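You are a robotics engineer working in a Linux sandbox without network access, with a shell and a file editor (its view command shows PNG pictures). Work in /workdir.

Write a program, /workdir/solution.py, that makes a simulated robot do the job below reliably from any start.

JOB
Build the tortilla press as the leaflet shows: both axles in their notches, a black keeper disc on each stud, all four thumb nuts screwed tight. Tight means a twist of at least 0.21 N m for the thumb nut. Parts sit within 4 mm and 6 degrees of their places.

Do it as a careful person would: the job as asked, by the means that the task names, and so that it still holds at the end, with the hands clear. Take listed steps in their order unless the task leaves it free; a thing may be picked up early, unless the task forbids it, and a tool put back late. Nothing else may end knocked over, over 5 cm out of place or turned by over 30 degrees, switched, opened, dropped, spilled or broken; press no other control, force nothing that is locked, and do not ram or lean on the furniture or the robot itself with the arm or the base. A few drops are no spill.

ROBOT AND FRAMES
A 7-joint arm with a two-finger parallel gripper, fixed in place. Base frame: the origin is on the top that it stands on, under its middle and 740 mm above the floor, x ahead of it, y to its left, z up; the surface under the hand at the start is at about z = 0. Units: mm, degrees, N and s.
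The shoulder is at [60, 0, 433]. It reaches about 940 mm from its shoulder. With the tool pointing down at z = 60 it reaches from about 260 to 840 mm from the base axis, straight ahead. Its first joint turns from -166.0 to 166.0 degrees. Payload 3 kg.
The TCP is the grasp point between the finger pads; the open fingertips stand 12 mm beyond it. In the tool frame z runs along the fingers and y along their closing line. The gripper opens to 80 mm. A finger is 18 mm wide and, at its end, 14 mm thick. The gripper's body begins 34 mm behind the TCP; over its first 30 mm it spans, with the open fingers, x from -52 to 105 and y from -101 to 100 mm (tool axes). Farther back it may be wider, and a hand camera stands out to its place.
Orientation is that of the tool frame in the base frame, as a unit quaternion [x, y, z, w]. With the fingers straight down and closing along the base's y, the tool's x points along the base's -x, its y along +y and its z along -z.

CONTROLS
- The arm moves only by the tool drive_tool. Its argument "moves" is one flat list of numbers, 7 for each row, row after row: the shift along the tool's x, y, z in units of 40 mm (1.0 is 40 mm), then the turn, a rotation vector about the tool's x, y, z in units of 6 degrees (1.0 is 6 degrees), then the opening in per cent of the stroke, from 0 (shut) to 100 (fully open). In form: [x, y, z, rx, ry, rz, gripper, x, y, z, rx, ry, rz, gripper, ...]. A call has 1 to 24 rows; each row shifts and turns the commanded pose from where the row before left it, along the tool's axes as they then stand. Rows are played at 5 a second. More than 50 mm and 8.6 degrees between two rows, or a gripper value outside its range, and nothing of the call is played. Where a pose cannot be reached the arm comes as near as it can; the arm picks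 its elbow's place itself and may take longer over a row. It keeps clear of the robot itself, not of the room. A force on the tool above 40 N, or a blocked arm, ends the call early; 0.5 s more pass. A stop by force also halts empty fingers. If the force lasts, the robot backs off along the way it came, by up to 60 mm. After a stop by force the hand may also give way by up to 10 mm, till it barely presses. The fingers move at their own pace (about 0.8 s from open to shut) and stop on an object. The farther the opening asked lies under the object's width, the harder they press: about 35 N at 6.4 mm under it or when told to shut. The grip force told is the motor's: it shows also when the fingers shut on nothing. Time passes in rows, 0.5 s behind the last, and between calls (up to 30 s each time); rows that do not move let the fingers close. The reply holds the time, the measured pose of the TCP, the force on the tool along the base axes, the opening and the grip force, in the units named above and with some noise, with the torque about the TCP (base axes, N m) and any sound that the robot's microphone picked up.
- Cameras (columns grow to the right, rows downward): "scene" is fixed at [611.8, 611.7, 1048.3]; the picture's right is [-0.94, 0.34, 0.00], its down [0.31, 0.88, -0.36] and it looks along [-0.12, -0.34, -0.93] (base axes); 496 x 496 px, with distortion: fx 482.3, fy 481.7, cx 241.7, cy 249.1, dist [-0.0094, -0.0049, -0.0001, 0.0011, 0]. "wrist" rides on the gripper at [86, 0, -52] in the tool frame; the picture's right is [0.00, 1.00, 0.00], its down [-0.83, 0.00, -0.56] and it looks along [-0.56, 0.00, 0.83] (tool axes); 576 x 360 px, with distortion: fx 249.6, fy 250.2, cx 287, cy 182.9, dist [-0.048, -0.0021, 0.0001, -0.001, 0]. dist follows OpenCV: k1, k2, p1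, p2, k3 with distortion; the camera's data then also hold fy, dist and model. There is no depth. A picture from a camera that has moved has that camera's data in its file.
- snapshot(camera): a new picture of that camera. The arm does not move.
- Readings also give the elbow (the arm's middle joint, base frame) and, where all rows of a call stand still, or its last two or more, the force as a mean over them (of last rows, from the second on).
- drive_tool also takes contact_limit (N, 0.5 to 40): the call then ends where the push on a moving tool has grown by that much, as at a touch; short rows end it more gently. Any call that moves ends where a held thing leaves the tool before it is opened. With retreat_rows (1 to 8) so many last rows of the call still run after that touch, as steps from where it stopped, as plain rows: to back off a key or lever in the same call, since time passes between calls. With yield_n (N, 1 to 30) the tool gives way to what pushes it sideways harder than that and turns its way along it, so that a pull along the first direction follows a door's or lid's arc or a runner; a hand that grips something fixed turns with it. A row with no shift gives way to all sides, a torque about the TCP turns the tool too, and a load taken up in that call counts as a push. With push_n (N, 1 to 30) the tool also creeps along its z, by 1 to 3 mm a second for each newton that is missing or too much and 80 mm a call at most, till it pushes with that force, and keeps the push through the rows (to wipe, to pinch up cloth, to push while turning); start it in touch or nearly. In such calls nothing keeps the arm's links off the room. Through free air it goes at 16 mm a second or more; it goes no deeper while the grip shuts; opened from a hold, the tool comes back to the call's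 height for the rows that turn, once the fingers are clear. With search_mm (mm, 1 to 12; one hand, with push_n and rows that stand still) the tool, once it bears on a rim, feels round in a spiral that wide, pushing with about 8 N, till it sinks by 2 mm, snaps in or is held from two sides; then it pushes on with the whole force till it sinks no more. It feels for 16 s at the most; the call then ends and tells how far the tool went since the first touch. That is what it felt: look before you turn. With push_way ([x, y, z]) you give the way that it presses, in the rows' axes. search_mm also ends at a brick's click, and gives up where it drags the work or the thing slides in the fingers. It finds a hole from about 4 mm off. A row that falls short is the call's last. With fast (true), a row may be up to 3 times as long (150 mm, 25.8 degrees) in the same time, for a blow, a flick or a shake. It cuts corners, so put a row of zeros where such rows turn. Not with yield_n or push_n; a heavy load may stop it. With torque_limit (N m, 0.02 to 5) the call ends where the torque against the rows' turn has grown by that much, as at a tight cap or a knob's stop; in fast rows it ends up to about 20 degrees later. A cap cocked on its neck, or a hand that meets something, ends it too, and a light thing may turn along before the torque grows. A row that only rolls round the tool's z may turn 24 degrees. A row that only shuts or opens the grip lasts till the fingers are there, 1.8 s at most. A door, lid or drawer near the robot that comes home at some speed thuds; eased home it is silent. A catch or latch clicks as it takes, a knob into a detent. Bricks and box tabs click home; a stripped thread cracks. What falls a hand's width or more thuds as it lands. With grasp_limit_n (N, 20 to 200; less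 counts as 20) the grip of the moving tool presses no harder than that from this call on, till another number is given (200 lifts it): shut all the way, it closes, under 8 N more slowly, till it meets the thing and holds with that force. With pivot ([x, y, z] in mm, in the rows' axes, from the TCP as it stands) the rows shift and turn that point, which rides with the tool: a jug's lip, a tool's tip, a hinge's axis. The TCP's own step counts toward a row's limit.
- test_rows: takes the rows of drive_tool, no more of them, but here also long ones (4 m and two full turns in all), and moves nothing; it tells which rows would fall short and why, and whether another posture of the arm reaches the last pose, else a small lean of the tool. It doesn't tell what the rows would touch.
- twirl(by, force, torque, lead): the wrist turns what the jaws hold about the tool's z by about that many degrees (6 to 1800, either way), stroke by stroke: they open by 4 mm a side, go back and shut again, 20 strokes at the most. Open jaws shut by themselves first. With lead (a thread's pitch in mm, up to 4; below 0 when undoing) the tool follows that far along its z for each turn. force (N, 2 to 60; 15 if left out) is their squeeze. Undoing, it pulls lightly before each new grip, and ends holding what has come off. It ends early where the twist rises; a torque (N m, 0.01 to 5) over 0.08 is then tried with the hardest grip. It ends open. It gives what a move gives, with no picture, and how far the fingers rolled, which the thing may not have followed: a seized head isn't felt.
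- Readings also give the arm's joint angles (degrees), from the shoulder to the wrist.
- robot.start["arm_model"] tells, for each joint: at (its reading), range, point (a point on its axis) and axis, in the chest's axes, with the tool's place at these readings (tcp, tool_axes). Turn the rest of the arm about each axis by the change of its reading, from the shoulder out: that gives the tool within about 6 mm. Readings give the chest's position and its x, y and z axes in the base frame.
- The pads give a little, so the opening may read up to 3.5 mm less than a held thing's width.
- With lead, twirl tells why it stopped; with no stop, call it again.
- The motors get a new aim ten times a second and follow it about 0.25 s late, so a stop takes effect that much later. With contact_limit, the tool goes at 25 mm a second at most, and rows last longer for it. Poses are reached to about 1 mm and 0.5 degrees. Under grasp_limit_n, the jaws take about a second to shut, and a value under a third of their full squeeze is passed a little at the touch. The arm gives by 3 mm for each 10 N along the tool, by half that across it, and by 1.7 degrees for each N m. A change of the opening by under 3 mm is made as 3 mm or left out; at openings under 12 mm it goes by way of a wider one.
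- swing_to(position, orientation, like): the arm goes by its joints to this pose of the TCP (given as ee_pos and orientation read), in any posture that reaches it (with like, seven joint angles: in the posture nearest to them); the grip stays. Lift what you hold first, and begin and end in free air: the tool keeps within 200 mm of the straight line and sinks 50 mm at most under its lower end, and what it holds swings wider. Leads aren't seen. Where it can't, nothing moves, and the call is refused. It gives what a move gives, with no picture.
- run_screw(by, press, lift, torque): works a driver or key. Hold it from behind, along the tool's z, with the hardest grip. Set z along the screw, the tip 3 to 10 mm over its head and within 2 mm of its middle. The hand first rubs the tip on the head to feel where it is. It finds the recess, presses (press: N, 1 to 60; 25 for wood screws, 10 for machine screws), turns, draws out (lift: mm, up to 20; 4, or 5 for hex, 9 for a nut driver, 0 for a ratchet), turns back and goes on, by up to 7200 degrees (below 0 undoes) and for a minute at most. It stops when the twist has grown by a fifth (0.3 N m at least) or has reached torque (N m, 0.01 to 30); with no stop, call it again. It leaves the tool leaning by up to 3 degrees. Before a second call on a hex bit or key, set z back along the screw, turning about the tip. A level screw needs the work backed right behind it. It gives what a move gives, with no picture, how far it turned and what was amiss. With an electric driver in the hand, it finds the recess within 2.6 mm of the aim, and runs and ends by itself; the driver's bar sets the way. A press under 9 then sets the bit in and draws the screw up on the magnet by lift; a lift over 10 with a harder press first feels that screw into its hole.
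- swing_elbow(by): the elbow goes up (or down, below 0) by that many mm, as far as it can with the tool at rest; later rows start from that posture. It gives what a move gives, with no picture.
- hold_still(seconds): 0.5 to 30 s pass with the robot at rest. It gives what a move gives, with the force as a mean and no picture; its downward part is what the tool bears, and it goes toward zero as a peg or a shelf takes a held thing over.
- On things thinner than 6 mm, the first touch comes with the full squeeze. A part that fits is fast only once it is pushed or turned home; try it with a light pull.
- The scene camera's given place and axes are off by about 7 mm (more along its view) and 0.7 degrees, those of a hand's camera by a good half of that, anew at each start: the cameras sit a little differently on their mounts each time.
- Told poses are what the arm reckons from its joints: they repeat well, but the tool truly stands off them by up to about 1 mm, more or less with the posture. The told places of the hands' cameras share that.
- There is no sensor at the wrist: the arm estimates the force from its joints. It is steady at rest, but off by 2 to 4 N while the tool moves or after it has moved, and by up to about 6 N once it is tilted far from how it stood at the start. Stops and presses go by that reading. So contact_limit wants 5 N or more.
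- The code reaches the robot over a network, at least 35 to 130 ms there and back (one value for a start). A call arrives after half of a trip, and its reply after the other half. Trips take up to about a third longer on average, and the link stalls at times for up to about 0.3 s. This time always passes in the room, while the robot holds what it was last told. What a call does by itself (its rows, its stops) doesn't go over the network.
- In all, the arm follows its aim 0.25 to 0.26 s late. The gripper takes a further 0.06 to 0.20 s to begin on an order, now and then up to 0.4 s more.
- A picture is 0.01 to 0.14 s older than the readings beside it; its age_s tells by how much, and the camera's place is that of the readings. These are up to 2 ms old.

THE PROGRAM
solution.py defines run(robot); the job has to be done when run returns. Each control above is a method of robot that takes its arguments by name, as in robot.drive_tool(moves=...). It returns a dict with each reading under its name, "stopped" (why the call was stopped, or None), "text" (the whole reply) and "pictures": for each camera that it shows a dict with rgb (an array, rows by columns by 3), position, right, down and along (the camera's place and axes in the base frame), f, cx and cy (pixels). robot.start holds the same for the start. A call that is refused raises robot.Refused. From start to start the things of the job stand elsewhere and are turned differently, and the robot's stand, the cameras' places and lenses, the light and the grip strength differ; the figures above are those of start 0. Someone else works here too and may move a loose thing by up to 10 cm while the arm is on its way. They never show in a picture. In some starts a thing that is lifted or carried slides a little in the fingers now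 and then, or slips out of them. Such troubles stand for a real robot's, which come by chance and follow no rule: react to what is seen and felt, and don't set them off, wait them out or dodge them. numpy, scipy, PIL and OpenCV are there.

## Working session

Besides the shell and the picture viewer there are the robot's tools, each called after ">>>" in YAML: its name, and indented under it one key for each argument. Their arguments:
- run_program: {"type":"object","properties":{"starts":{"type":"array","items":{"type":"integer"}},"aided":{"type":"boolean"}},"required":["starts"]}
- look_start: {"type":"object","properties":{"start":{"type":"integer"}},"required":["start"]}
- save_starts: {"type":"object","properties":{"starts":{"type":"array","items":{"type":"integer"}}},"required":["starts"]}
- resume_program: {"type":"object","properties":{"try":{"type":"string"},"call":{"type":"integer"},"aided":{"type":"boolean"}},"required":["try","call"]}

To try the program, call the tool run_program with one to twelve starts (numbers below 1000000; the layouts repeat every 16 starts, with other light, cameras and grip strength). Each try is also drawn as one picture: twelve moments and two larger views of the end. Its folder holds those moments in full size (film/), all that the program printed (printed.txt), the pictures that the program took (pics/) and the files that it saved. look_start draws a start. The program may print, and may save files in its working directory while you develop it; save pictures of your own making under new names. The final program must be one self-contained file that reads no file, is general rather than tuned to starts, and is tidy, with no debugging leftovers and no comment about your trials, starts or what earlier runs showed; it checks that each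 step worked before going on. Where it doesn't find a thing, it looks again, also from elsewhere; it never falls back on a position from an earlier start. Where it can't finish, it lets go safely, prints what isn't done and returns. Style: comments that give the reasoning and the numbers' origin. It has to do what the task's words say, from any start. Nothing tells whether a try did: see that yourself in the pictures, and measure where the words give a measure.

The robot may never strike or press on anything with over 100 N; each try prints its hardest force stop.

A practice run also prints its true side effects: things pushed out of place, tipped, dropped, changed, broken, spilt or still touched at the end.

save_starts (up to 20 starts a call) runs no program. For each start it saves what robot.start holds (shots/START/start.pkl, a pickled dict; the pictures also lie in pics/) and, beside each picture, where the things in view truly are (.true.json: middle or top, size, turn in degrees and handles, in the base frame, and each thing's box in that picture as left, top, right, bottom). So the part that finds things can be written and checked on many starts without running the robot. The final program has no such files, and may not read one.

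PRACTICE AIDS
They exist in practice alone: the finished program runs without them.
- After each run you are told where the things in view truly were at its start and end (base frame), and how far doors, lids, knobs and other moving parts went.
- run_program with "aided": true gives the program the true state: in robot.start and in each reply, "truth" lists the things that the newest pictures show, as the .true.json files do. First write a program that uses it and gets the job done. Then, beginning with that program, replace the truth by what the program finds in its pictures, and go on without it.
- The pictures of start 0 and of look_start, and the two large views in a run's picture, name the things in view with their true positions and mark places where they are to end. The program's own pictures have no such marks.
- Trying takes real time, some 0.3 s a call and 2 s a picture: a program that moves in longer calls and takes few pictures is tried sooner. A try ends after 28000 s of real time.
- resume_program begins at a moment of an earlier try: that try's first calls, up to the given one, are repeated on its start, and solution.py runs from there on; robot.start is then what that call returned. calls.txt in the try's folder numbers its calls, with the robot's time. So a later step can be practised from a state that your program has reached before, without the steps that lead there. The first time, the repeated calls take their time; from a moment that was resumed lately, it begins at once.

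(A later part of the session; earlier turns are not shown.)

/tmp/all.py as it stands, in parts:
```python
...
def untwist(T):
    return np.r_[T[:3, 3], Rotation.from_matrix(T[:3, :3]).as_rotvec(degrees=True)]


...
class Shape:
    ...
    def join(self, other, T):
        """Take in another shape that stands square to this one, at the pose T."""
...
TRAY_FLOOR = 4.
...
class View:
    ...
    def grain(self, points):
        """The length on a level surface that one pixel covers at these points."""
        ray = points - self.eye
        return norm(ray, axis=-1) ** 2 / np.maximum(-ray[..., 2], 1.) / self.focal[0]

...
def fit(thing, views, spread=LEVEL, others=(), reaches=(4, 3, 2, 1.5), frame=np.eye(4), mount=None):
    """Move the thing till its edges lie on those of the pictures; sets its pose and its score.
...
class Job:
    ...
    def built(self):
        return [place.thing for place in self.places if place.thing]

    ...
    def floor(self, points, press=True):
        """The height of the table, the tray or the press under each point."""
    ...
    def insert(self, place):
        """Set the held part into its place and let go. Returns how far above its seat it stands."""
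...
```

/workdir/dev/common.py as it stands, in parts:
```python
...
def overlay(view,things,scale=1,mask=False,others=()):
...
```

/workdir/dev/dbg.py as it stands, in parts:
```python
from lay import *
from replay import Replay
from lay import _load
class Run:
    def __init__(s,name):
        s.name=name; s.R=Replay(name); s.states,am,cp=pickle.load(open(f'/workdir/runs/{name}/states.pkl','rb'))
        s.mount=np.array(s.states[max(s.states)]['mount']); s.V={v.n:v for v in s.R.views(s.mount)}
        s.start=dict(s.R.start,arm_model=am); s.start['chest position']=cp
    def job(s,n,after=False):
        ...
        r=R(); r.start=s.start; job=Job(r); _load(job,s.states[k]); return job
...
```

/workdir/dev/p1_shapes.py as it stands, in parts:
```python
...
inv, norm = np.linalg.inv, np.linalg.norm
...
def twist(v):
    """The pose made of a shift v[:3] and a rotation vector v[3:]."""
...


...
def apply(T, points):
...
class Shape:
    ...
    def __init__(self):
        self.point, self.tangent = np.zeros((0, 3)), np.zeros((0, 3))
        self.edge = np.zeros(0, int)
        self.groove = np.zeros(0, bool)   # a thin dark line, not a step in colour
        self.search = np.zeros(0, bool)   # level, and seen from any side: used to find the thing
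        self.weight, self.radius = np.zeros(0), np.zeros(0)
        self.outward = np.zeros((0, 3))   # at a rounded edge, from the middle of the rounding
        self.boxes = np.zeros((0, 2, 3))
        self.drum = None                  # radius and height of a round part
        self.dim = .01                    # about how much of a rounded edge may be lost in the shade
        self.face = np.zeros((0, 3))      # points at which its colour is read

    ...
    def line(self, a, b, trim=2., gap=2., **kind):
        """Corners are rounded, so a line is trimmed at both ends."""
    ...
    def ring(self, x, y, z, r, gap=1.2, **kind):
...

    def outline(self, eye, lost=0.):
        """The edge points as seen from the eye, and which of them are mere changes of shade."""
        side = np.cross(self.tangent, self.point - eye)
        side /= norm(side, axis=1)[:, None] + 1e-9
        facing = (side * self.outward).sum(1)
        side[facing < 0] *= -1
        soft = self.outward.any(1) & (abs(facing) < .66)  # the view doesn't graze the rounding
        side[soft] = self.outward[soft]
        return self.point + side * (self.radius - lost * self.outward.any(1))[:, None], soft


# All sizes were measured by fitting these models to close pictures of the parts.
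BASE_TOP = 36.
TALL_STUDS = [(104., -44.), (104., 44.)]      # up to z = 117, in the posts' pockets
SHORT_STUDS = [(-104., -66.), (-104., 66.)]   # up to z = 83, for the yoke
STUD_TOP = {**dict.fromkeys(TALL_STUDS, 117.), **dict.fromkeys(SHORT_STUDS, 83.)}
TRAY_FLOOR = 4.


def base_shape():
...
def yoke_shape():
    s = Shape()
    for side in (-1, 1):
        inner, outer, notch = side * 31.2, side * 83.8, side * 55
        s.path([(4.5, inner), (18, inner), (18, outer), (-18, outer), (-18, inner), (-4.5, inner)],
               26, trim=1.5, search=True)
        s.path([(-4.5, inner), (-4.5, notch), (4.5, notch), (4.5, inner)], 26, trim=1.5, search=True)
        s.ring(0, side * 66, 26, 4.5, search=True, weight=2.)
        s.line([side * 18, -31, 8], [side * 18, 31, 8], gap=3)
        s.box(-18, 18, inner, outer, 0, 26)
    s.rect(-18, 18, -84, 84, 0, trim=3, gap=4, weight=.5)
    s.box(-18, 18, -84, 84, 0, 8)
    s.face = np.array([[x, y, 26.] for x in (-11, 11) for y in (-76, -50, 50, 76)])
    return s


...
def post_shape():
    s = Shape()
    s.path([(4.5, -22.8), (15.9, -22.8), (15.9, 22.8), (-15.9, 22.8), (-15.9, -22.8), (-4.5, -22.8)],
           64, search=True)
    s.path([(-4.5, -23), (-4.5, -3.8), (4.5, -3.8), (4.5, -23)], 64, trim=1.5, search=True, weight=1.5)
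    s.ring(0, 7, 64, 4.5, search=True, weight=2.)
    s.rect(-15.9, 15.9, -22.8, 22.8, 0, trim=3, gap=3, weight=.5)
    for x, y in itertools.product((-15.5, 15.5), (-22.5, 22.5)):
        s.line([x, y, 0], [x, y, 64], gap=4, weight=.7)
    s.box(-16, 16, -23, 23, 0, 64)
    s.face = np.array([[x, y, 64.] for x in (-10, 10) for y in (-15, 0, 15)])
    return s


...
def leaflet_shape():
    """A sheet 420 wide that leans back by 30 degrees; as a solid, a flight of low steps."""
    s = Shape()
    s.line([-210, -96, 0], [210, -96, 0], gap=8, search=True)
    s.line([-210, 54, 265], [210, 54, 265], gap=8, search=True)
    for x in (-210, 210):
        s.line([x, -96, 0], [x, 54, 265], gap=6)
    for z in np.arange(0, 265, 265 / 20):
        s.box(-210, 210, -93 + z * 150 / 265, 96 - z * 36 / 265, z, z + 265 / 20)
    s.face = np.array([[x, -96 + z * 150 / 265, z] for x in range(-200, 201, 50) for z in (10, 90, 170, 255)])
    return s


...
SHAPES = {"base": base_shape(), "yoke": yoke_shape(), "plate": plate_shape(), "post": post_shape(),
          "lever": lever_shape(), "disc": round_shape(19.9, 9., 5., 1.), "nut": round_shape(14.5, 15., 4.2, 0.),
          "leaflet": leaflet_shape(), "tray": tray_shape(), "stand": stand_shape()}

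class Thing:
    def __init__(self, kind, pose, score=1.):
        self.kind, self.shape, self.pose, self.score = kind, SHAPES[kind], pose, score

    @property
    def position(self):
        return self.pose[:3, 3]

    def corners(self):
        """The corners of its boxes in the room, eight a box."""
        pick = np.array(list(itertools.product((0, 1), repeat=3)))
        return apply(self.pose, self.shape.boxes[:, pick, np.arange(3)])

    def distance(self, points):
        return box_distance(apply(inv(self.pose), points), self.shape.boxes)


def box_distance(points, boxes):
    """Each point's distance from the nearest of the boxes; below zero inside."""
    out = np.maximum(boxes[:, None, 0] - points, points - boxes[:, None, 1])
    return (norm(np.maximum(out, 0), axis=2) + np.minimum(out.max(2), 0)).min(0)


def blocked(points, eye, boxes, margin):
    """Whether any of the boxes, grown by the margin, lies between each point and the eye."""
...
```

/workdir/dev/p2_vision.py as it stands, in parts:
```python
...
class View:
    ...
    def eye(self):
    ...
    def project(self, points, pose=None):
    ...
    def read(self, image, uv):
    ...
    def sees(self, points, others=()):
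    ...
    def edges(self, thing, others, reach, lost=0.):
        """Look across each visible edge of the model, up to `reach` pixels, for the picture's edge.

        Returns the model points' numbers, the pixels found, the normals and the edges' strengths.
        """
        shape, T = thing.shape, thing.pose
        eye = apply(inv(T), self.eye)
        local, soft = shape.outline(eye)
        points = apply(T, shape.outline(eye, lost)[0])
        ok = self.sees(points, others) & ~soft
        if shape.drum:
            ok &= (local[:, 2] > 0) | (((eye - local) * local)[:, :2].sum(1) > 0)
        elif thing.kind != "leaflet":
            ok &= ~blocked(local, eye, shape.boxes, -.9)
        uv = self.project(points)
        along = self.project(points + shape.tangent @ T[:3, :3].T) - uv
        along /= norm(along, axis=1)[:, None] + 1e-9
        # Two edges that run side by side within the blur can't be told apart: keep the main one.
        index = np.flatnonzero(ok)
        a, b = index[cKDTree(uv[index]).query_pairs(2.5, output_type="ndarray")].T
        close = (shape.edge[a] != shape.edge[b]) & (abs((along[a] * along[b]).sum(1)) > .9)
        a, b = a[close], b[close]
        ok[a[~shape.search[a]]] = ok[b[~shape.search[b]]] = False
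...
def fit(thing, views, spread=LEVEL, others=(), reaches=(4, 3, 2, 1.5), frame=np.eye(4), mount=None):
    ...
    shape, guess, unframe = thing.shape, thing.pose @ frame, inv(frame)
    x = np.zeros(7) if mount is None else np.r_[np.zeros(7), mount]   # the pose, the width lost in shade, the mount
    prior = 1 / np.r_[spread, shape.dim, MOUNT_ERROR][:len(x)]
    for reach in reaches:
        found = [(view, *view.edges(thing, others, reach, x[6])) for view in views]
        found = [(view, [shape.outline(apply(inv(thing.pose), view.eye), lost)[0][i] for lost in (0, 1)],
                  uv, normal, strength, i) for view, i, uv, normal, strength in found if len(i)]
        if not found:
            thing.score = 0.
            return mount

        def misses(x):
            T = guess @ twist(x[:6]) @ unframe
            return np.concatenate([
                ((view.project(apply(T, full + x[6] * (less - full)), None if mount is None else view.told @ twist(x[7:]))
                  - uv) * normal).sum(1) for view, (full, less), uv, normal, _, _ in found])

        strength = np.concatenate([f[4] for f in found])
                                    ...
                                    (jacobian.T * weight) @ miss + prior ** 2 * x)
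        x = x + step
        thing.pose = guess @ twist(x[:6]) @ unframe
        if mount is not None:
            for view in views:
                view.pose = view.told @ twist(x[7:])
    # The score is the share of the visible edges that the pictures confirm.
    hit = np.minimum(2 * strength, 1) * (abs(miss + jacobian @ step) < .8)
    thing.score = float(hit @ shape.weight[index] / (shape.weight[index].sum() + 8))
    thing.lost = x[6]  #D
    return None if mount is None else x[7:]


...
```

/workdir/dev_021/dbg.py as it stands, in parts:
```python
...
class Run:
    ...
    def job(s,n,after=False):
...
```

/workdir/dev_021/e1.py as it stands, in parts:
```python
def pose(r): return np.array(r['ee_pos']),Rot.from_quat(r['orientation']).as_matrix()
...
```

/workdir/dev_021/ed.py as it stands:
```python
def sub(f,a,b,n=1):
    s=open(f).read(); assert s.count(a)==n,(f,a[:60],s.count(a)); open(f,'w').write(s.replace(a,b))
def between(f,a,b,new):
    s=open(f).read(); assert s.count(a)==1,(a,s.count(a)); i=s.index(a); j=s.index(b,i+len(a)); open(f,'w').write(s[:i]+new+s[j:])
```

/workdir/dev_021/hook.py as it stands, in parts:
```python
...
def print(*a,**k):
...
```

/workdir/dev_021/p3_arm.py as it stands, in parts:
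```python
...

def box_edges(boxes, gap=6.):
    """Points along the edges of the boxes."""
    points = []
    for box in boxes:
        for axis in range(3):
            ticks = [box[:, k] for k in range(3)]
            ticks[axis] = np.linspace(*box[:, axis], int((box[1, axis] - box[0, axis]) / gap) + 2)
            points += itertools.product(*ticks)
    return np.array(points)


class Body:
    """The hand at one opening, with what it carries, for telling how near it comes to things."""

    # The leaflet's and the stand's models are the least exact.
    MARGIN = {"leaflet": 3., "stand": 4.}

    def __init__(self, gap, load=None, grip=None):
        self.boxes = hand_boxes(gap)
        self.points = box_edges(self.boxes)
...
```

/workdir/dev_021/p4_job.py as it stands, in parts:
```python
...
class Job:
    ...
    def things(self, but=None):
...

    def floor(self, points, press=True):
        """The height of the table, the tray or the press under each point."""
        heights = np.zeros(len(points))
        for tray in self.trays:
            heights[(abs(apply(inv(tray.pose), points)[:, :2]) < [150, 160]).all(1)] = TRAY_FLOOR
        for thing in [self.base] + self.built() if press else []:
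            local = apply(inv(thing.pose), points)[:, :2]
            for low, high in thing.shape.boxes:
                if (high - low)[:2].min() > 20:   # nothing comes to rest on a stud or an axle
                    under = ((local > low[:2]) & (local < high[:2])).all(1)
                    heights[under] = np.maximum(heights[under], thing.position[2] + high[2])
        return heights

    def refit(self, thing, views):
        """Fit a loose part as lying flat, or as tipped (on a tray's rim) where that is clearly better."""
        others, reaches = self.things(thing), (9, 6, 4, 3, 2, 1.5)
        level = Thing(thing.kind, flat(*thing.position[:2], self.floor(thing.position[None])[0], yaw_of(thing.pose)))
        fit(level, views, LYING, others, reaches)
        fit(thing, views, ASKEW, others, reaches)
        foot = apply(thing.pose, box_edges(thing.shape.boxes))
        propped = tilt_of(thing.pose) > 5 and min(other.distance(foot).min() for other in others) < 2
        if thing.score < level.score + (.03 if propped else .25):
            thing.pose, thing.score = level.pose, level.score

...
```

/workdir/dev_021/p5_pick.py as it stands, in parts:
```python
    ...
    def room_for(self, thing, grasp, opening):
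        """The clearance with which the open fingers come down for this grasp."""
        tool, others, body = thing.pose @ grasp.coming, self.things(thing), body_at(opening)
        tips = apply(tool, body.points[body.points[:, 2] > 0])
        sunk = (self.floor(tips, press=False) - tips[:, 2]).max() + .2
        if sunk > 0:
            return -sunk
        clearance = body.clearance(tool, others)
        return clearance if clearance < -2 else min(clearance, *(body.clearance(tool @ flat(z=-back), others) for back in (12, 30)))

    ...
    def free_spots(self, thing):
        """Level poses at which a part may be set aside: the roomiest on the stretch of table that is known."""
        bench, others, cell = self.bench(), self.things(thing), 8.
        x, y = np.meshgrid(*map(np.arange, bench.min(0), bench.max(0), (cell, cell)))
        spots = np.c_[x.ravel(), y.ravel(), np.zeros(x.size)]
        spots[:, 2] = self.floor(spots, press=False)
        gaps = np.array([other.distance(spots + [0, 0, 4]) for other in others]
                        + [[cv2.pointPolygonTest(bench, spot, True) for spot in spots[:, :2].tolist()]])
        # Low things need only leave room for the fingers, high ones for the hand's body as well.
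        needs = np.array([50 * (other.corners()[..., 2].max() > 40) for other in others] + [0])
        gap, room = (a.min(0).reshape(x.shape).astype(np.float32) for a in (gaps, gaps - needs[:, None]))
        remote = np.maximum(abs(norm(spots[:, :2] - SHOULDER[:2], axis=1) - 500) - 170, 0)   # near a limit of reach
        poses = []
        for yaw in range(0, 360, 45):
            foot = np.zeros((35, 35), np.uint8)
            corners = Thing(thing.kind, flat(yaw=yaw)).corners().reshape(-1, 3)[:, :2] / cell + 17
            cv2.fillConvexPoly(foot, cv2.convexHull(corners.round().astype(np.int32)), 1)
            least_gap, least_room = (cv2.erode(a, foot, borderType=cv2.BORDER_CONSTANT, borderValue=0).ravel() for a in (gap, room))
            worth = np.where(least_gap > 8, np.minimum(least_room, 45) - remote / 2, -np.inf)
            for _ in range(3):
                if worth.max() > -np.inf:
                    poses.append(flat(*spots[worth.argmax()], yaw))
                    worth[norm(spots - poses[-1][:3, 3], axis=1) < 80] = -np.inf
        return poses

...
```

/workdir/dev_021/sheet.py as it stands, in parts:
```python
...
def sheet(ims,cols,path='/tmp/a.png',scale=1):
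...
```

```bash
cd /workdir/dev; python - <<'E'
from ed import *
f='p1_shapes.py'
between(f,"    def outline(self, eye, lost=0.):","\n\n# All sizes",'''    def outline(self, eye, lost=0.):
        """The edge points as seen from the eye, and which of them are mere changes of shade."""
        side = np.cross(self.tangent, self.point - eye)
        side /= norm(side, axis=1)[:, None] + 1e-9
        facing = (side * self.outward).sum(1)
        side[facing < 0] *= -1
        soft = self.outward.any(1) & (abs(facing) < .66)  # the view doesn't graze the rounding
        side[soft] = self.outward[soft]
        return self.point + side * (self.radius - lost * self.outward.any(1))[:, None], soft

    def shows(self, eye):
        """Which edge points are sharp and not hidden by the thing itself."""
        points, soft = self.outline(eye)
        if not self.drum:
            return ~soft & (self.sheet | ~blocked(points, eye, self.boxes, -.9))
        radius, height = self.drum
        facing = (((eye - points) * points)[:, :2].sum(1) > 0) & (norm(points[:, :2], axis=1) > radius / 2)
        return ~soft & (facing | ((points[:, 2] > height / 2) == (eye[2] > height / 2)))
''')
sub(f,'''        self.dim = .01 ''','''        self.sheet = False                # its boxes only stand in for it, and hide none of its edges
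        self.dim = .01 ''')
sub(f,'''    s.face = np.array([[x, -96 + z * 150 / 265, z] for x in range(-200, 201, 50) for z in (10, 90, 170, 255)])
''','''    s.face = np.array([[x, -96 + z * 150 / 265, z] for x in range(-200, 201, 50) for z in (10, 90, 170, 255)])
    s.sheet = True
''')
sub(f,'''        s.line([side * 18, -31, 8], [side * 18, 31, 8], gap=3)
''','''        s.ring(0, side * 66, 0, 4.5)
        s.line([side * 18, -31, 8], [side * 18, 31, 8], gap=3)
        for x, (y, z) in itertools.product((-17.7, 17.7), ((inner, 8), (outer, 0))):
            s.line([x, y, z], [x, y, 26], gap=4, weight=.5)
''')
sub(f,'''    s.ring(0, 7, 64, 4.5, search=True, weight=2.)
''','''    s.ring(0, 7, 64, 4.5, search=True, weight=2.)
    s.ring(0, 7, 0, 4.5, weight=2.)
''')
f='p2_vision.py'
between(f,"        local, soft = shape.outline(eye)\n","        uv = self.project(points)",'''        points = apply(T, shape.outline(eye, lost)[0])
        ok = self.sees(points, others) & shape.shows(eye)
''')
sub(f,'''    thing.score = float(hit @ shape.weight[index] / (shape.weight[index].sum() + 8))
    thing.lost = x[6]  #D
''','''    thing.shown = shape.weight[index].sum()
    thing.score = float(hit @ shape.weight[index] / (thing.shown + 8))
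''')
sub(f,"            thing.score = 0.\n","            thing.score = thing.shown = 0.\n")
sub('p1_shapes.py','''        self.kind, self.shape, self.pose, self.score = kind, SHAPES[kind], pose, score
''','''        self.kind, self.shape, self.pose, self.score = kind, SHAPES[kind], pose, score
        self.shown = 0.       # how many edge points the score rests on
        self.witnesses = []   # if it does not stand upright and level: the pictures that tell how it lies
''')
s=open(f).read()
s+='''
class Hunt:
    """The search for a part that fell and may lie in any pose, in several pictures at once.

    Many resting poses are drawn by lot, and those whose edges come near the pictures' are improved.
    """

    SIZE, FOCAL, BINS = (620, 390), 250., 8   # the pictures are redrawn without distortion
    CELL = 3.

    def __init__(self, views, centre, others, floor):
        self.views, self.centre, self.others = views, centre, others
        self.maps = [self.edge_maps(view) for view in views]
        self.low = centre[:2] - 330
        x, y = np.meshgrid(*(np.arange(a, a + 660, self.CELL) for a in self.low))
        heights = floor(np.c_[x.ravel(), y.ravel(), np.zeros(x.size)]).reshape(x.shape).astype(np.float32)
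        self.heights = cv2.erode(heights, np.ones((5, 5), np.uint8))   # a guess may be a little inside its prop

    def edge_maps(self, view):
        """For each direction, the distance to the nearest such edge; and the depth from which on the view is blocked."""
        u, v = np.meshgrid(*(np.arange(n) - n / 2 for n in self.SIZE))
        rays = np.dstack([u / self.FOCAL, v / self.FOCAL, 0 * u + 1]) @ view.pose[:3, :3].T
        uv = view.project(view.eye + 100 * rays)
        image = np.log(view.read(view.smooth, uv) + 25)
        doubled = ((cv2.Sobel(image, -1, 1, 0) + 1j * cv2.Sobel(image, -1, 0, 1)) ** 2).sum(2)
        gradient, free = 1000 * np.sqrt(doubled), view.read(view.free, uv) > 0
        edge = (cv2.Canny(np.int16(gradient.real), np.int16(gradient.imag), 180, 320, L2gradient=True) > 0) & free
        near = [edge & ((doubled * np.exp(-2j * np.pi * k / self.BINS)).real < -.75 * abs(doubled)) for k in range(self.BINS)]
        depth = np.where(free, 2000., 0.)[::4, ::4]
        for other in self.others:
            back = inv(other.pose)
            local = rays[::4, ::4] @ back[:3, :3].T + 1e-9
            for low, high in other.shape.boxes - apply(back, view.eye):
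                enter, leave = np.minimum(low / local, high / local).max(2), np.maximum(low / local, high / local).min(2)
                depth = np.where((0 < enter) & (enter < leave), np.minimum(depth, enter + 10), depth)
        return [cv2.distanceTransform(np.uint8(~on), cv2.DIST_L2, 3) for on in near], np.float32(depth)

    def rest(self, poses, shape):
        """Lower or raise each pose till the part lies on what is under it."""
        x, y, z = np.moveaxis(poses[:, :3] @ np.float32(np.insert(box_edges(shape.boxes, 25), 3, 1, 1).T), 1, 0)
        under = cv2.remap(self.heights, (x - self.low[0]) / self.CELL, (y - self.low[1]) / self.CELL, cv2.INTER_NEAREST)
        poses[:, 2, 3] += (under - z).max(1)
        return poses

    def rater(self, shape, reach):
        """A function that tells how much nearer than by chance the edges of each pose are to the pictures'."""
        pick = np.linspace(0, len(shape.point) - 1, 90).astype(int)
        point = np.float32(np.insert(shape.point + shape.outward * shape.radius[:, None], 3, 1, 1)[pick].T)
        tangent, middle = np.float32(shape.tangent[pick].T), middle_of(shape)
        sights = np.float32([shape.shows(middle + 300 * sight)[pick] * shape.weight[pick] for sight in SIGHTS])
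        sights /= sights.sum(1)[:, None] + 5
        gains = [[np.maximum(1 - distance / reach, 0) for distance in distances] for distances, _ in self.maps]
        gains = [np.vstack([gain - cv2.blur(gain, (41, 41)) for gain in of_view]) for of_view in gains]

        def rate(poses):
            total = 0
            for view, gain, (_, depth) in zip(self.views, gains, self.maps):
                seen = np.float32(inv(view.pose)[:3]) @ poses
                (x, y, z), (dx, dy, dz) = np.moveaxis(seen @ point, 1, 0), np.moveaxis(seen[..., :3] @ tangent, 1, 0)
                x, y = x / z, y / z
                way = np.floor(cv2.phase(dx - x * dz, dy - y * dz) * np.float32(self.BINS / np.pi) + .5) % self.BINS
                u, v = x * self.FOCAL + self.SIZE[0] / 2, y * self.FOCAL + self.SIZE[1] / 2
                near = cv2.remap(gain, u, v + way * self.SIZE[1], cv2.INTER_NEAREST)
                near *= (z > 20) & (z < cv2.remap(depth, u / 4, v / 4, cv2.INTER_NEAREST))
                sight = -np.einsum("ni,nij->nj", seen @ np.float32([*middle, 1]), seen[..., :3])
                total += (near * sights[(sight @ SIGHTS.T).argmax(1)]).sum(1)
            return total
        return lambda poses: np.concatenate([rate(poses[k:k + 2000]) for k in range(0, len(poses), 2000)])

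    def guesses(self, kind, random, count=300000, span=150):
        shape = SHAPES[kind]
        middle, size = middle_of(shape), norm(np.ptp(shape.point, axis=0)) / 3

        def resting(turns, places):
            poses = np.tile(np.eye(4, dtype=np.float32), (len(turns), 1, 1))
            poses[:, :3, :3], poses[:, :3, 3] = turns, places - turns @ middle
            return np.concatenate([self.rest(poses[k:k + 5000], shape) for k in range(0, len(poses), 5000)])

        # It lies on one of its faces, or leans from there over one edge or two.
        angles = random.uniform(-1, 1, (count, 3)) * [45, 45, 180] * (random.random((count, 3)) < [.5, .5, 1])
        turns = Rotation.from_euler("xyz", angles, degrees=True).as_matrix() @ random.choice(RESTS[kind], count)[:, :3, :3]
        poses = resting(turns, self.centre + random.uniform(-span, span, (count, 3)))
        for reach, keep, tries in ((12, 3000, 0), (12, 1000, 15), (8, 300, 30), (5, 80, 50), (3, 30, 80)):
            rate = self.rater(shape, reach)
            for step in (reach / 2, reach / 3, reach / 4) if tries else ():
                change = random.normal(0, step, (2, len(poses), tries, 3)) * (np.arange(tries) > 0)[:, None]
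                turns = Rotation.from_rotvec(change[0].reshape(-1, 3) / size).as_matrix() @ poses[:, :3, :3].repeat(tries, 0)
                moved = resting(turns, (poses[:, :3] @ [*middle, 1]).repeat(tries, 0) + change[1].reshape(-1, 3))
                poses = moved[rate(moved).reshape(-1, tries).argmax(1) + np.arange(len(poses)) * tries]
            rating = rate(poses); order = np.argsort(-rating)[:keep]  #D
            poses = poses[order]; self.rating = rating[order]  #D
        return np.float64(poses)
'''
open(f,'w').write(s)
f='p1_shapes.py'
sub(f,'''def box_distance(points, boxes):''','''def middle_of(shape):
    return (shape.boxes[:, 0].min(0) + shape.boxes[:, 1].max(0)) / 2


def box_edges(boxes, gap=6.):
    """Points along the edges of the boxes."""
    points = []
    for box in boxes:
        for axis in range(3):
            ticks = [box[:, k] for k in range(3)]
            ticks[axis] = np.linspace(*box[:, axis], int((box[1, axis] - box[0, axis]) / gap) + 2)
            points += itertools.product(*ticks)
    return np.unique(points, axis=0)


def box_distance(points, boxes):''')
between('p3_arm.py',"def box_edges(","class Body","")
sub(f,'''

class Thing:''','''

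# The turns by which a part can come to lie on another face, upright first. Discs, nuts and lever are alike on top and below.
FACES = [twist([0, 0, 0, *turn]) for turn in ((0, 0, 0), (0, 90, 0), (0, -90, 0), (0, 180, 0), (90, 0, 0), (-90, 0, 0))]
RESTS = {"post": FACES, "yoke": FACES[:4], "plate": FACES[:1], "lever": FACES[:1], "disc": FACES[:2], "nut": FACES[:2]}
SIGHTS = Rotation.random(200, random_state=0).apply([0, 0, 1.]).astype(np.float32)   # directions from all round


class Thing:''')
E
cat > u1.py <<'E'
from dbg import *
def case(run,n0,ns,kind,centre):
    U=Run(run); j=U.job(n0); j.loose=[t for t in j.loose if not(t.kind==kind and (kind!='post' or norm(t.position[:2]-centre[:2])<0))]
    return U,j,[U.V[n] for n in ns]
for run,n0,ns,kind,c in (('021_start33',71,(71,73,76,78),'plate',None),('021_start37',138,(138,141,145,147,149),'post',None)):
    U=Run(run); print(sorted(U.states)[:12]); 
    for n in ns: v=U.V[n]; print(n,v.eye,v.eye-v.pose[:3,2]*v.eye[2]/v.pose[2,2])
    j=U.job(n0,True); print([(t.kind,t.position.round().tolist()) for t in j.loose+j.built() if t.kind in('plate','post','yoke')])
E
python u1.py
```

```text
[37, 52, 56, 58, 68, 73, 91, 177, 202, 222, 243, 266]
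71 [526.9 330.  248.4] [663.  431.9   0. ]
73 [743.5 259.4 121.8] [762.8 475.8   0. ]
76 [650.2 328.7 248.4] [797.3 412.8   0. ]
78 [832.6 297.4 247.3] [723.5 427.2   0. ]
[('post', [481.0, 241.0, 0.0]), ('post', [296.0, 281.0, 4.0]), ('yoke', [625.0, 379.0, 36.0])]
[36, 54, 58, 60, 63, 68, 98, 101, 103, 116, 121, 123]
138 [263.3 163.9 252.2] [394.7 269.5   0. ]
141 [620.8 285.1 175.4] [239.9 271.5  -0. ]
145 [355.  210.8 252.6] [493.4 310.1   0. ]
147 [537.8 196.2 253.4] [417.  315.7   0. ]
149 [421.3 218.1 252.7] [567.7 304.6   0. ]
[('yoke', [628.0, 277.0, 35.0]), ('plate', [542.0, 279.0, 35.0]), ('post', [421.0, 318.0, 32.0])]
```

```bash
cd /workdir/dev; python - <<'E'
from ed import *
f='p4_job.py'
between(f,"    def floor(self, points, press=True):","    def refit(",'''    def floor(self, points, things=()):
        """The height of the table or the tray, or of these things, under each point."""
        heights = np.zeros(len(points))
        for tray in self.trays:
            heights[(abs(apply(inv(tray.pose), points)[:, :2]) < [150, 160]).all(1)] = TRAY_FLOOR
        for thing in things:
            local = apply(inv(thing.pose), points)[:, :2]
            for low, high in thing.shape.boxes:
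                if (high - low)[:2].min() > 20:   # nothing comes to rest on a stud or an axle
                    under = ((local > low[:2]) & (local < high[:2])).all(1)
                    heights[under] = np.maximum(heights[under], thing.position[2] + high[2])
        return heights

''')
sub(f,"self.floor(thing.position[None])[0], yaw_of","self.floor(thing.position[None], [self.base] + self.built())[0], yaw_of")
sub('p5_pick.py',"self.floor(tips, press=False)","self.floor(tips)")
sub('p5_pick.py',"self.floor(spots, press=False)","self.floor(spots)")
E
cat > u1.py <<'E'
from dbg import *
ims=[]
for run,n0,ns,kind,c in (('021_start33',73,(71,76,78),'plate',(660,430,0)),('021_start37',130,(138,145,147),'post',(400,270,0))):
    U=Run(run); j=U.job(n0); j.loose=[t for t in j.loose if t.kind!='plate' and not (kind=='post'==t.kind)]
    V=[U.V[n] for n in ns]; t0=time.time()
    H=Hunt(V,np.array(c,float),j.things(),lambda p:j.floor(p,[j.base]+j.built()+j.loose)); t1=time.time()
    for seed in range(2):
        G=H.guesses(kind,np.random.default_rng(seed)); print('times',t1-t0,time.time()-t1)
        best=None
        for g,r in list(zip(G,H.rating))[:8]:
            t=Thing(kind,g); fit(t,V,np.array([10.]*6),j.things(),(5,4,3,2,1.5)); print('  %.2f'%r,untwist(g),'->',untwist(t.pose),'%.2f %d'%(t.score,t.shown))
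            if not best or t.score>best.score: best=t
    ims+=[overlay(v,[best],1,others=j.things()) for v in V[:2]]
    ims+=[np.dstack([255-255*np.uint8(np.min(H.maps[k][0],0)==0)]*3)[15:375,22:598] for k in range(2)]
sheet(ims,2)
E
python u1.py
```

```text
Traceback (most recent call last):
  File "/workdir/dev/u1.py", line 8, in <module>
    G=H.guesses(kind,np.random.default_rng(seed)); print('times',t1-t0,time.time()-t1)
  File "/tmp/all.py", line 715, in guesses
    poses = resting(turns, self.centre + random.uniform(-span, span, (count, 3)))
  File "/tmp/all.py", line 710, in resting
    return np.concatenate([self.rest(poses[k:k + 5000], shape) for k in range(0, len(poses), 5000)])
                           ~~~~~~~~~^^^^^^^^^^^^^^^^^^^^^^^^^^
  File "/tmp/all.py", line 674, in rest
    under = cv2.remap(self.heights, (x - self.low[0]) / self.CELL, (y - self.low[1]) / self.CELL, cv2.INTER_NEAREST)
cv2.error: OpenCV(4.12.0) /io/opencv/modules/imgproc/src/imgwarp.cpp:1821: error: (-215:Assertion failed) ((map1.type() == CV_32FC2 || map1.type() == CV_16SC2) && map2.empty()) || (map1.type() == CV_32FC1 && map2.type() == CV_32FC1) in function 'remap'
```

View /tmp/a.png

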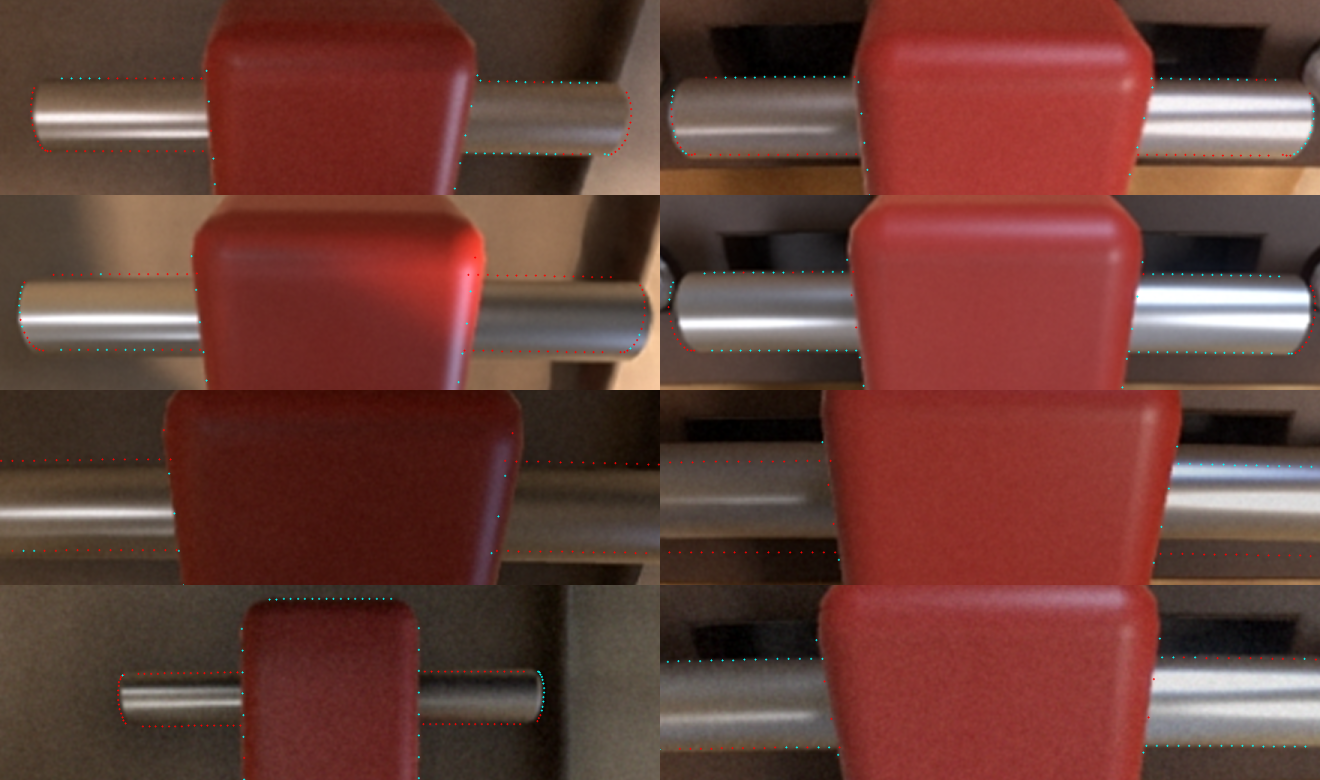

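```bash
cd /workdir/dev; sed -i 's/self.low = centre\[:2\] - 330/self.low = np.float32(centre[:2] - 330)/' p2_vision.py; python u1.py
```

```text
times 0.4598057270050049 5.1960389614105225
  1.51 [732.4 391.6  29.3  30.6   1.2 167.3] -> [732.3 391.8  29.4  31.1   1.1 167.4] 0.81 906
  1.50 [732.2 391.5  29.8  30.9   1.6 167.5] -> [732.3 391.8  29.4  31.1   1.2 167.4] 0.81 906
  1.50 [731.7 391.   30.6  31.7   1.8 167.3] -> [732.3 391.8  29.4  31.1   1.1 167.4] 0.81 905
  1.50 [732.  391.2  30.5  31.6   1.8 167.3] -> [732.3 391.8  29.4  31.1   1.1 167.4] 0.81 906
  1.50 [732.5 391.5  29.5  30.9   1.2 167.4] -> [732.3 391.8  29.4  31.1   1.1 167.4] 0.81 906
  1.49 [731.9 391.   30.2  31.5   1.4 167. ] -> [732.3 391.8  29.4  31.1   1.1 167.4] 0.81 905
  1.46 [732.1 391.7  30.2  31.4   1.5 167.3] -> [732.3 391.8  29.4  31.1   1.1 167.4] 0.81 905
  1.46 [732.  391.   29.5  31.9  -0.1 167.6] -> [732.3 391.8  29.4  31.1   1.1 167.4] 0.81 906
times 0.4598057270050049 10.930863380432129
  1.51 [732.4 391.4  29.7  31.    1.4 167.4] -> [732.3 391.8  29.4  31.1   1.2 167.4] 0.81 906
  1.51 [731.9 391.3  29.9  31.1   1.6 167.5] -> [732.3 391.8  29.4  31.1   1.2 167.4] 0.81 905
  1.50 [732.1 391.6  29.8  31.4   1.2 167.4] -> [732.3 391.8  29.4  31.1   1.2 167.4] 0.81 906
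  1.49 [732.3 391.8  29.8  31.4   1.4 167.6] -> [732.3 391.8  29.4  31.1   1.1 167.4] 0.81 906
  1.48 [732.  391.3  29.6  31.2   1.2 167.7] -> [732.3 391.8  29.4  31.1   1.1 167.4] 0.81 906
  1.48 [732.6 391.2  30.1  30.9   2.  167.5] -> [732.3 391.8  29.4  31.1   1.1 167.4] 0.82 906
  1.47 [731.9 391.   30.3  31.3   1.7 166.9] -> [732.3 391.8  29.4  31.1   1.1 167.4] 0.81 905
  1.46 [732.4 391.6  30.3  31.1   2.1 167.6] -> [732.3 391.8  29.4  31.1   1.1 167.4] 0.81 906
times 0.4130699634552002 4.591114521026611
  1.29 [393.4 240.   53.7 147.    8.8 -81. ] -> [393.2 240.1  53.4 146.    7.8 -80.2] 0.65 321
  1.23 [393.6 239.7  54.2 148.8   9.9 -80.3] -> [393.3 240.1  53.4 146.    7.8 -80.2] 0.65 321
  1.23 [393.  240.   55.7 150.   12.6 -77.4] -> [393.3 240.1  53.4 146.    7.8 -80.1] 0.65 321
  1.20 [393.  239.8  56.3 149.3   9.5 -76.7] -> [393.2 240.1  53.4 146.    7.9 -80.2] 0.65 321
  1.18 [392.5 239.8  55.7 149.1  10.9 -77.4] -> [393.2 240.1  53.4 146.    7.9 -80.2] 0.65 321
  1.17 [338.2 333.   22.2 -14.5  54.3 147. ] -> [338.1 349.1   6.7 -11.7  64.8 146.6] 0.49 430
  1.16 [318.7 332.9  22.7 -14.5  56.6 147.4] -> [308.3 349.2   6.6  -7.4  67.9 153.9] 0.49 440
  1.16 [464.5 176.7  58.8 -59.3 -66.6 -84.6] -> [463.  177.2  57.2 -60.4 -63.3 -81.1] 0.57 365
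times 0.4130699634552002 9.457720041275024
  1.23 [393.2 240.2  53.5 146.7   9.4 -81.2] -> [393.2 240.1  53.4 145.9   7.9 -80.2] 0.65 321
  1.19 [336.7 332.1  22.9 -13.9  57.  145.4] -> [337.8 347.7   8.2 -11.5  64.8 146.8] 0.48 430
  1.17 [ 342.1  225.1   19.6  -77.7  -17.1 -152.9] -> [ 340.4  224.    20.6  -84.   -20.6 -151.4] 0.68 416
  1.16 [336.6 334.4  21.5 -38.3  21.2  51.9] -> [342.  350.2   5.4 -41.9  27.2  60.6] 0.56 422
  1.15 [ 341.5  225.4   19.8  -80.   -17.2 -151.2] -> [ 340.4  224.    20.5  -84.   -20.6 -151.4] 0.67 416
  1.15 [333.4 334.2  21.6 -41.5   4.6  18. ] -> [328.4 344.3  11.9 -46.9  10.2  23.3] 0.44 436
  1.13 [ 331.1  333.5   22.2   -9.6  -57.4 -148.5] -> [ 324.3  339.1   17.7  -14.9  -62.2 -141.3] 0.44 423
  1.12 [341.7 331.7  22.5 -44.6  -6.1 -12.6] -> [337.3 349.1   6.6 -47.4  -3.1  -7.1] 0.53 435
```

View /tmp/a.png

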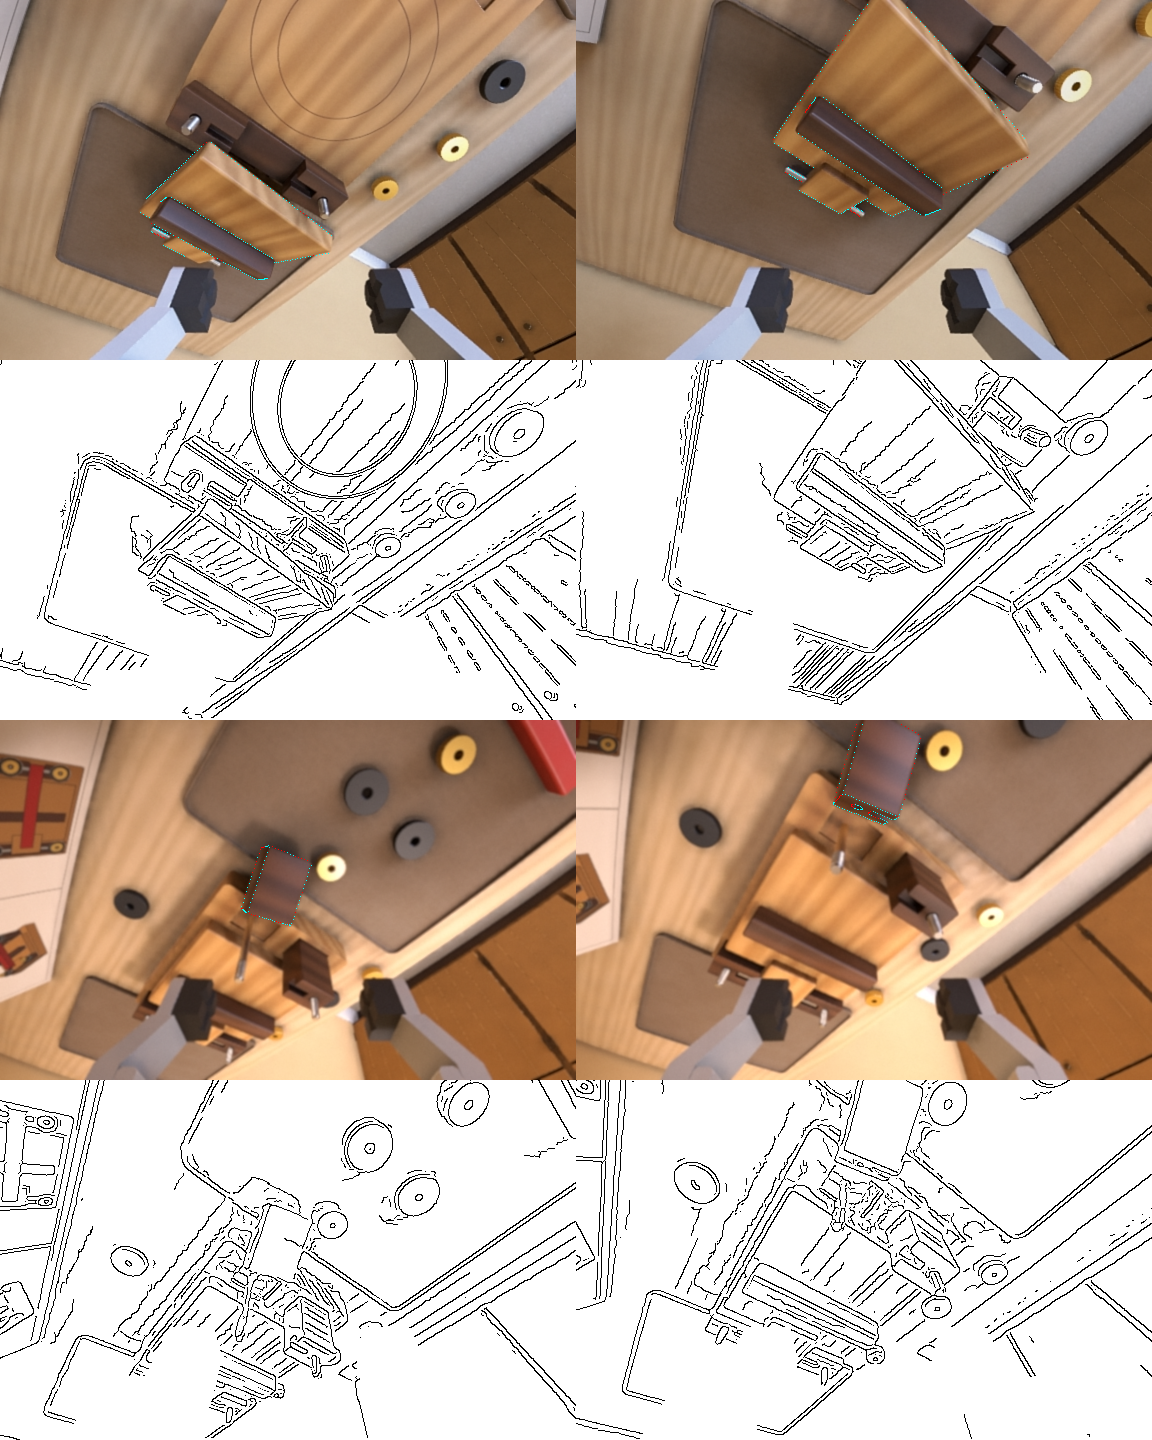

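```bash
cd /workdir/dev; cat > u2.py <<'E'
from dbg import *
def ch(c): c=np.log(np.asarray(c,float)+8); return np.stack([c[...,0]-c[...,1],c[...,1]-c[...,2],c[...,1]],-1)
np.set_printoptions(precision=2)
for run in ('021_start33','021_start34','021_start36','021_start37','021_start38','021_start39','021_start42','021_start43','021_start44','021_start45'):
    U=Run(run); N=sorted(U.states); j=U.job(N[0]); out={}
    for n,v in U.V.items():
        if n>N[0] or n<6: continue
        for t in j.loose:
            if t.kind=='post':
                for nm,P in (('top',t.shape.face),('side',np.array([[sx*16.2,y,z] for sx in(-1,1) for y in(-12,0,12) for z in (15,32,50)]+[[x,sy*23.2,z] for sy in(-1,1) for x in(-8,0,8) for z in (15,32,45)]))):
                    W=apply(t.pose,P+[0,0,.2]); ok=v.sees(W,j.things(t))&~blocked(P+[0,0,.2],apply(inv(t.pose),v.eye),t.shape.boxes,0)&(v.grain(W)<2.5)
                    if ok.any(): out.setdefault(nm,[]).extend(ch(v.read(v.smooth,v.project(W[ok])[None])[0]))
        for t in j.trays:
            W=apply(t.pose,np.array([[x,y,4.] for x in range(-130,131,20) for y in range(-140,141,20)])); ok=v.sees(W,j.things(t))&(v.grain(W)<2.5)
            if ok.any(): out.setdefault('tray',[]).extend(ch(v.read(v.smooth,v.project(W[ok])[None])[0]))
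    print(run[9:],*[k+' '+' '.join('%.2f:%.2f'%tuple(q) for q in np.percentile(out[k],[10,90],axis=0).T)+' |' for k in ('top','side','tray')])
E
python u2.py
```

```text
33 top 0.23:0.34 0.07:0.21 4.06:4.31 | side 0.23:0.44 0.10:0.37 3.55:4.31 | tray 0.13:0.24 0.06:0.21 4.23:4.74 |
34 top 0.26:0.36 0.08:0.26 4.16:4.38 | side 0.26:0.46 0.26:0.47 3.55:4.37 | tray 0.19:0.23 0.19:0.24 4.34:4.66 |
36 top 0.29:0.37 0.15:0.27 4.05:4.34 | side 0.31:0.48 0.23:0.47 3.52:4.31 | tray 0.17:0.23 0.16:0.23 4.29:4.81 |
37 top 0.36:0.47 0.20:0.33 4.18:4.52 | side 0.32:0.55 0.24:0.51 3.66:4.44 | tray 0.24:0.29 0.19:0.26 4.47:4.88 |
38 top 0.24:0.35 0.08:0.22 4.20:4.64 | side 0.29:0.46 0.17:0.44 3.49:4.12 | tray 0.18:0.24 0.14:0.24 4.35:4.70 |
39 top 0.31:0.41 0.14:0.28 4.22:4.48 | side 0.30:0.52 0.19:0.47 3.67:4.30 | tray 0.22:0.26 0.17:0.23 4.43:4.81 |
42 top 0.14:0.40 -0.01:0.26 4.26:4.61 | side 0.26:0.44 0.19:0.42 3.61:4.51 | tray 0.13:0.20 0.11:0.22 4.42:4.95 |
43 top 0.23:0.40 0.12:0.30 4.02:4.68 | side 0.26:0.49 0.25:0.51 3.34:4.32 | tray 0.20:0.24 0.20:0.25 4.33:4.63 |
44 top 0.20:0.35 0.03:0.28 4.02:4.44 | side 0.26:0.44 0.19:0.44 3.55:4.12 | tray 0.14:0.20 0.15:0.24 4.40:4.70 |
45 top 0.12:0.34 -0.04:0.25 4.19:4.64 | side 0.26:0.46 0.22:0.50 3.21:4.31 | tray 0.12:0.19 0.12:0.20 4.19:4.66 |
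```

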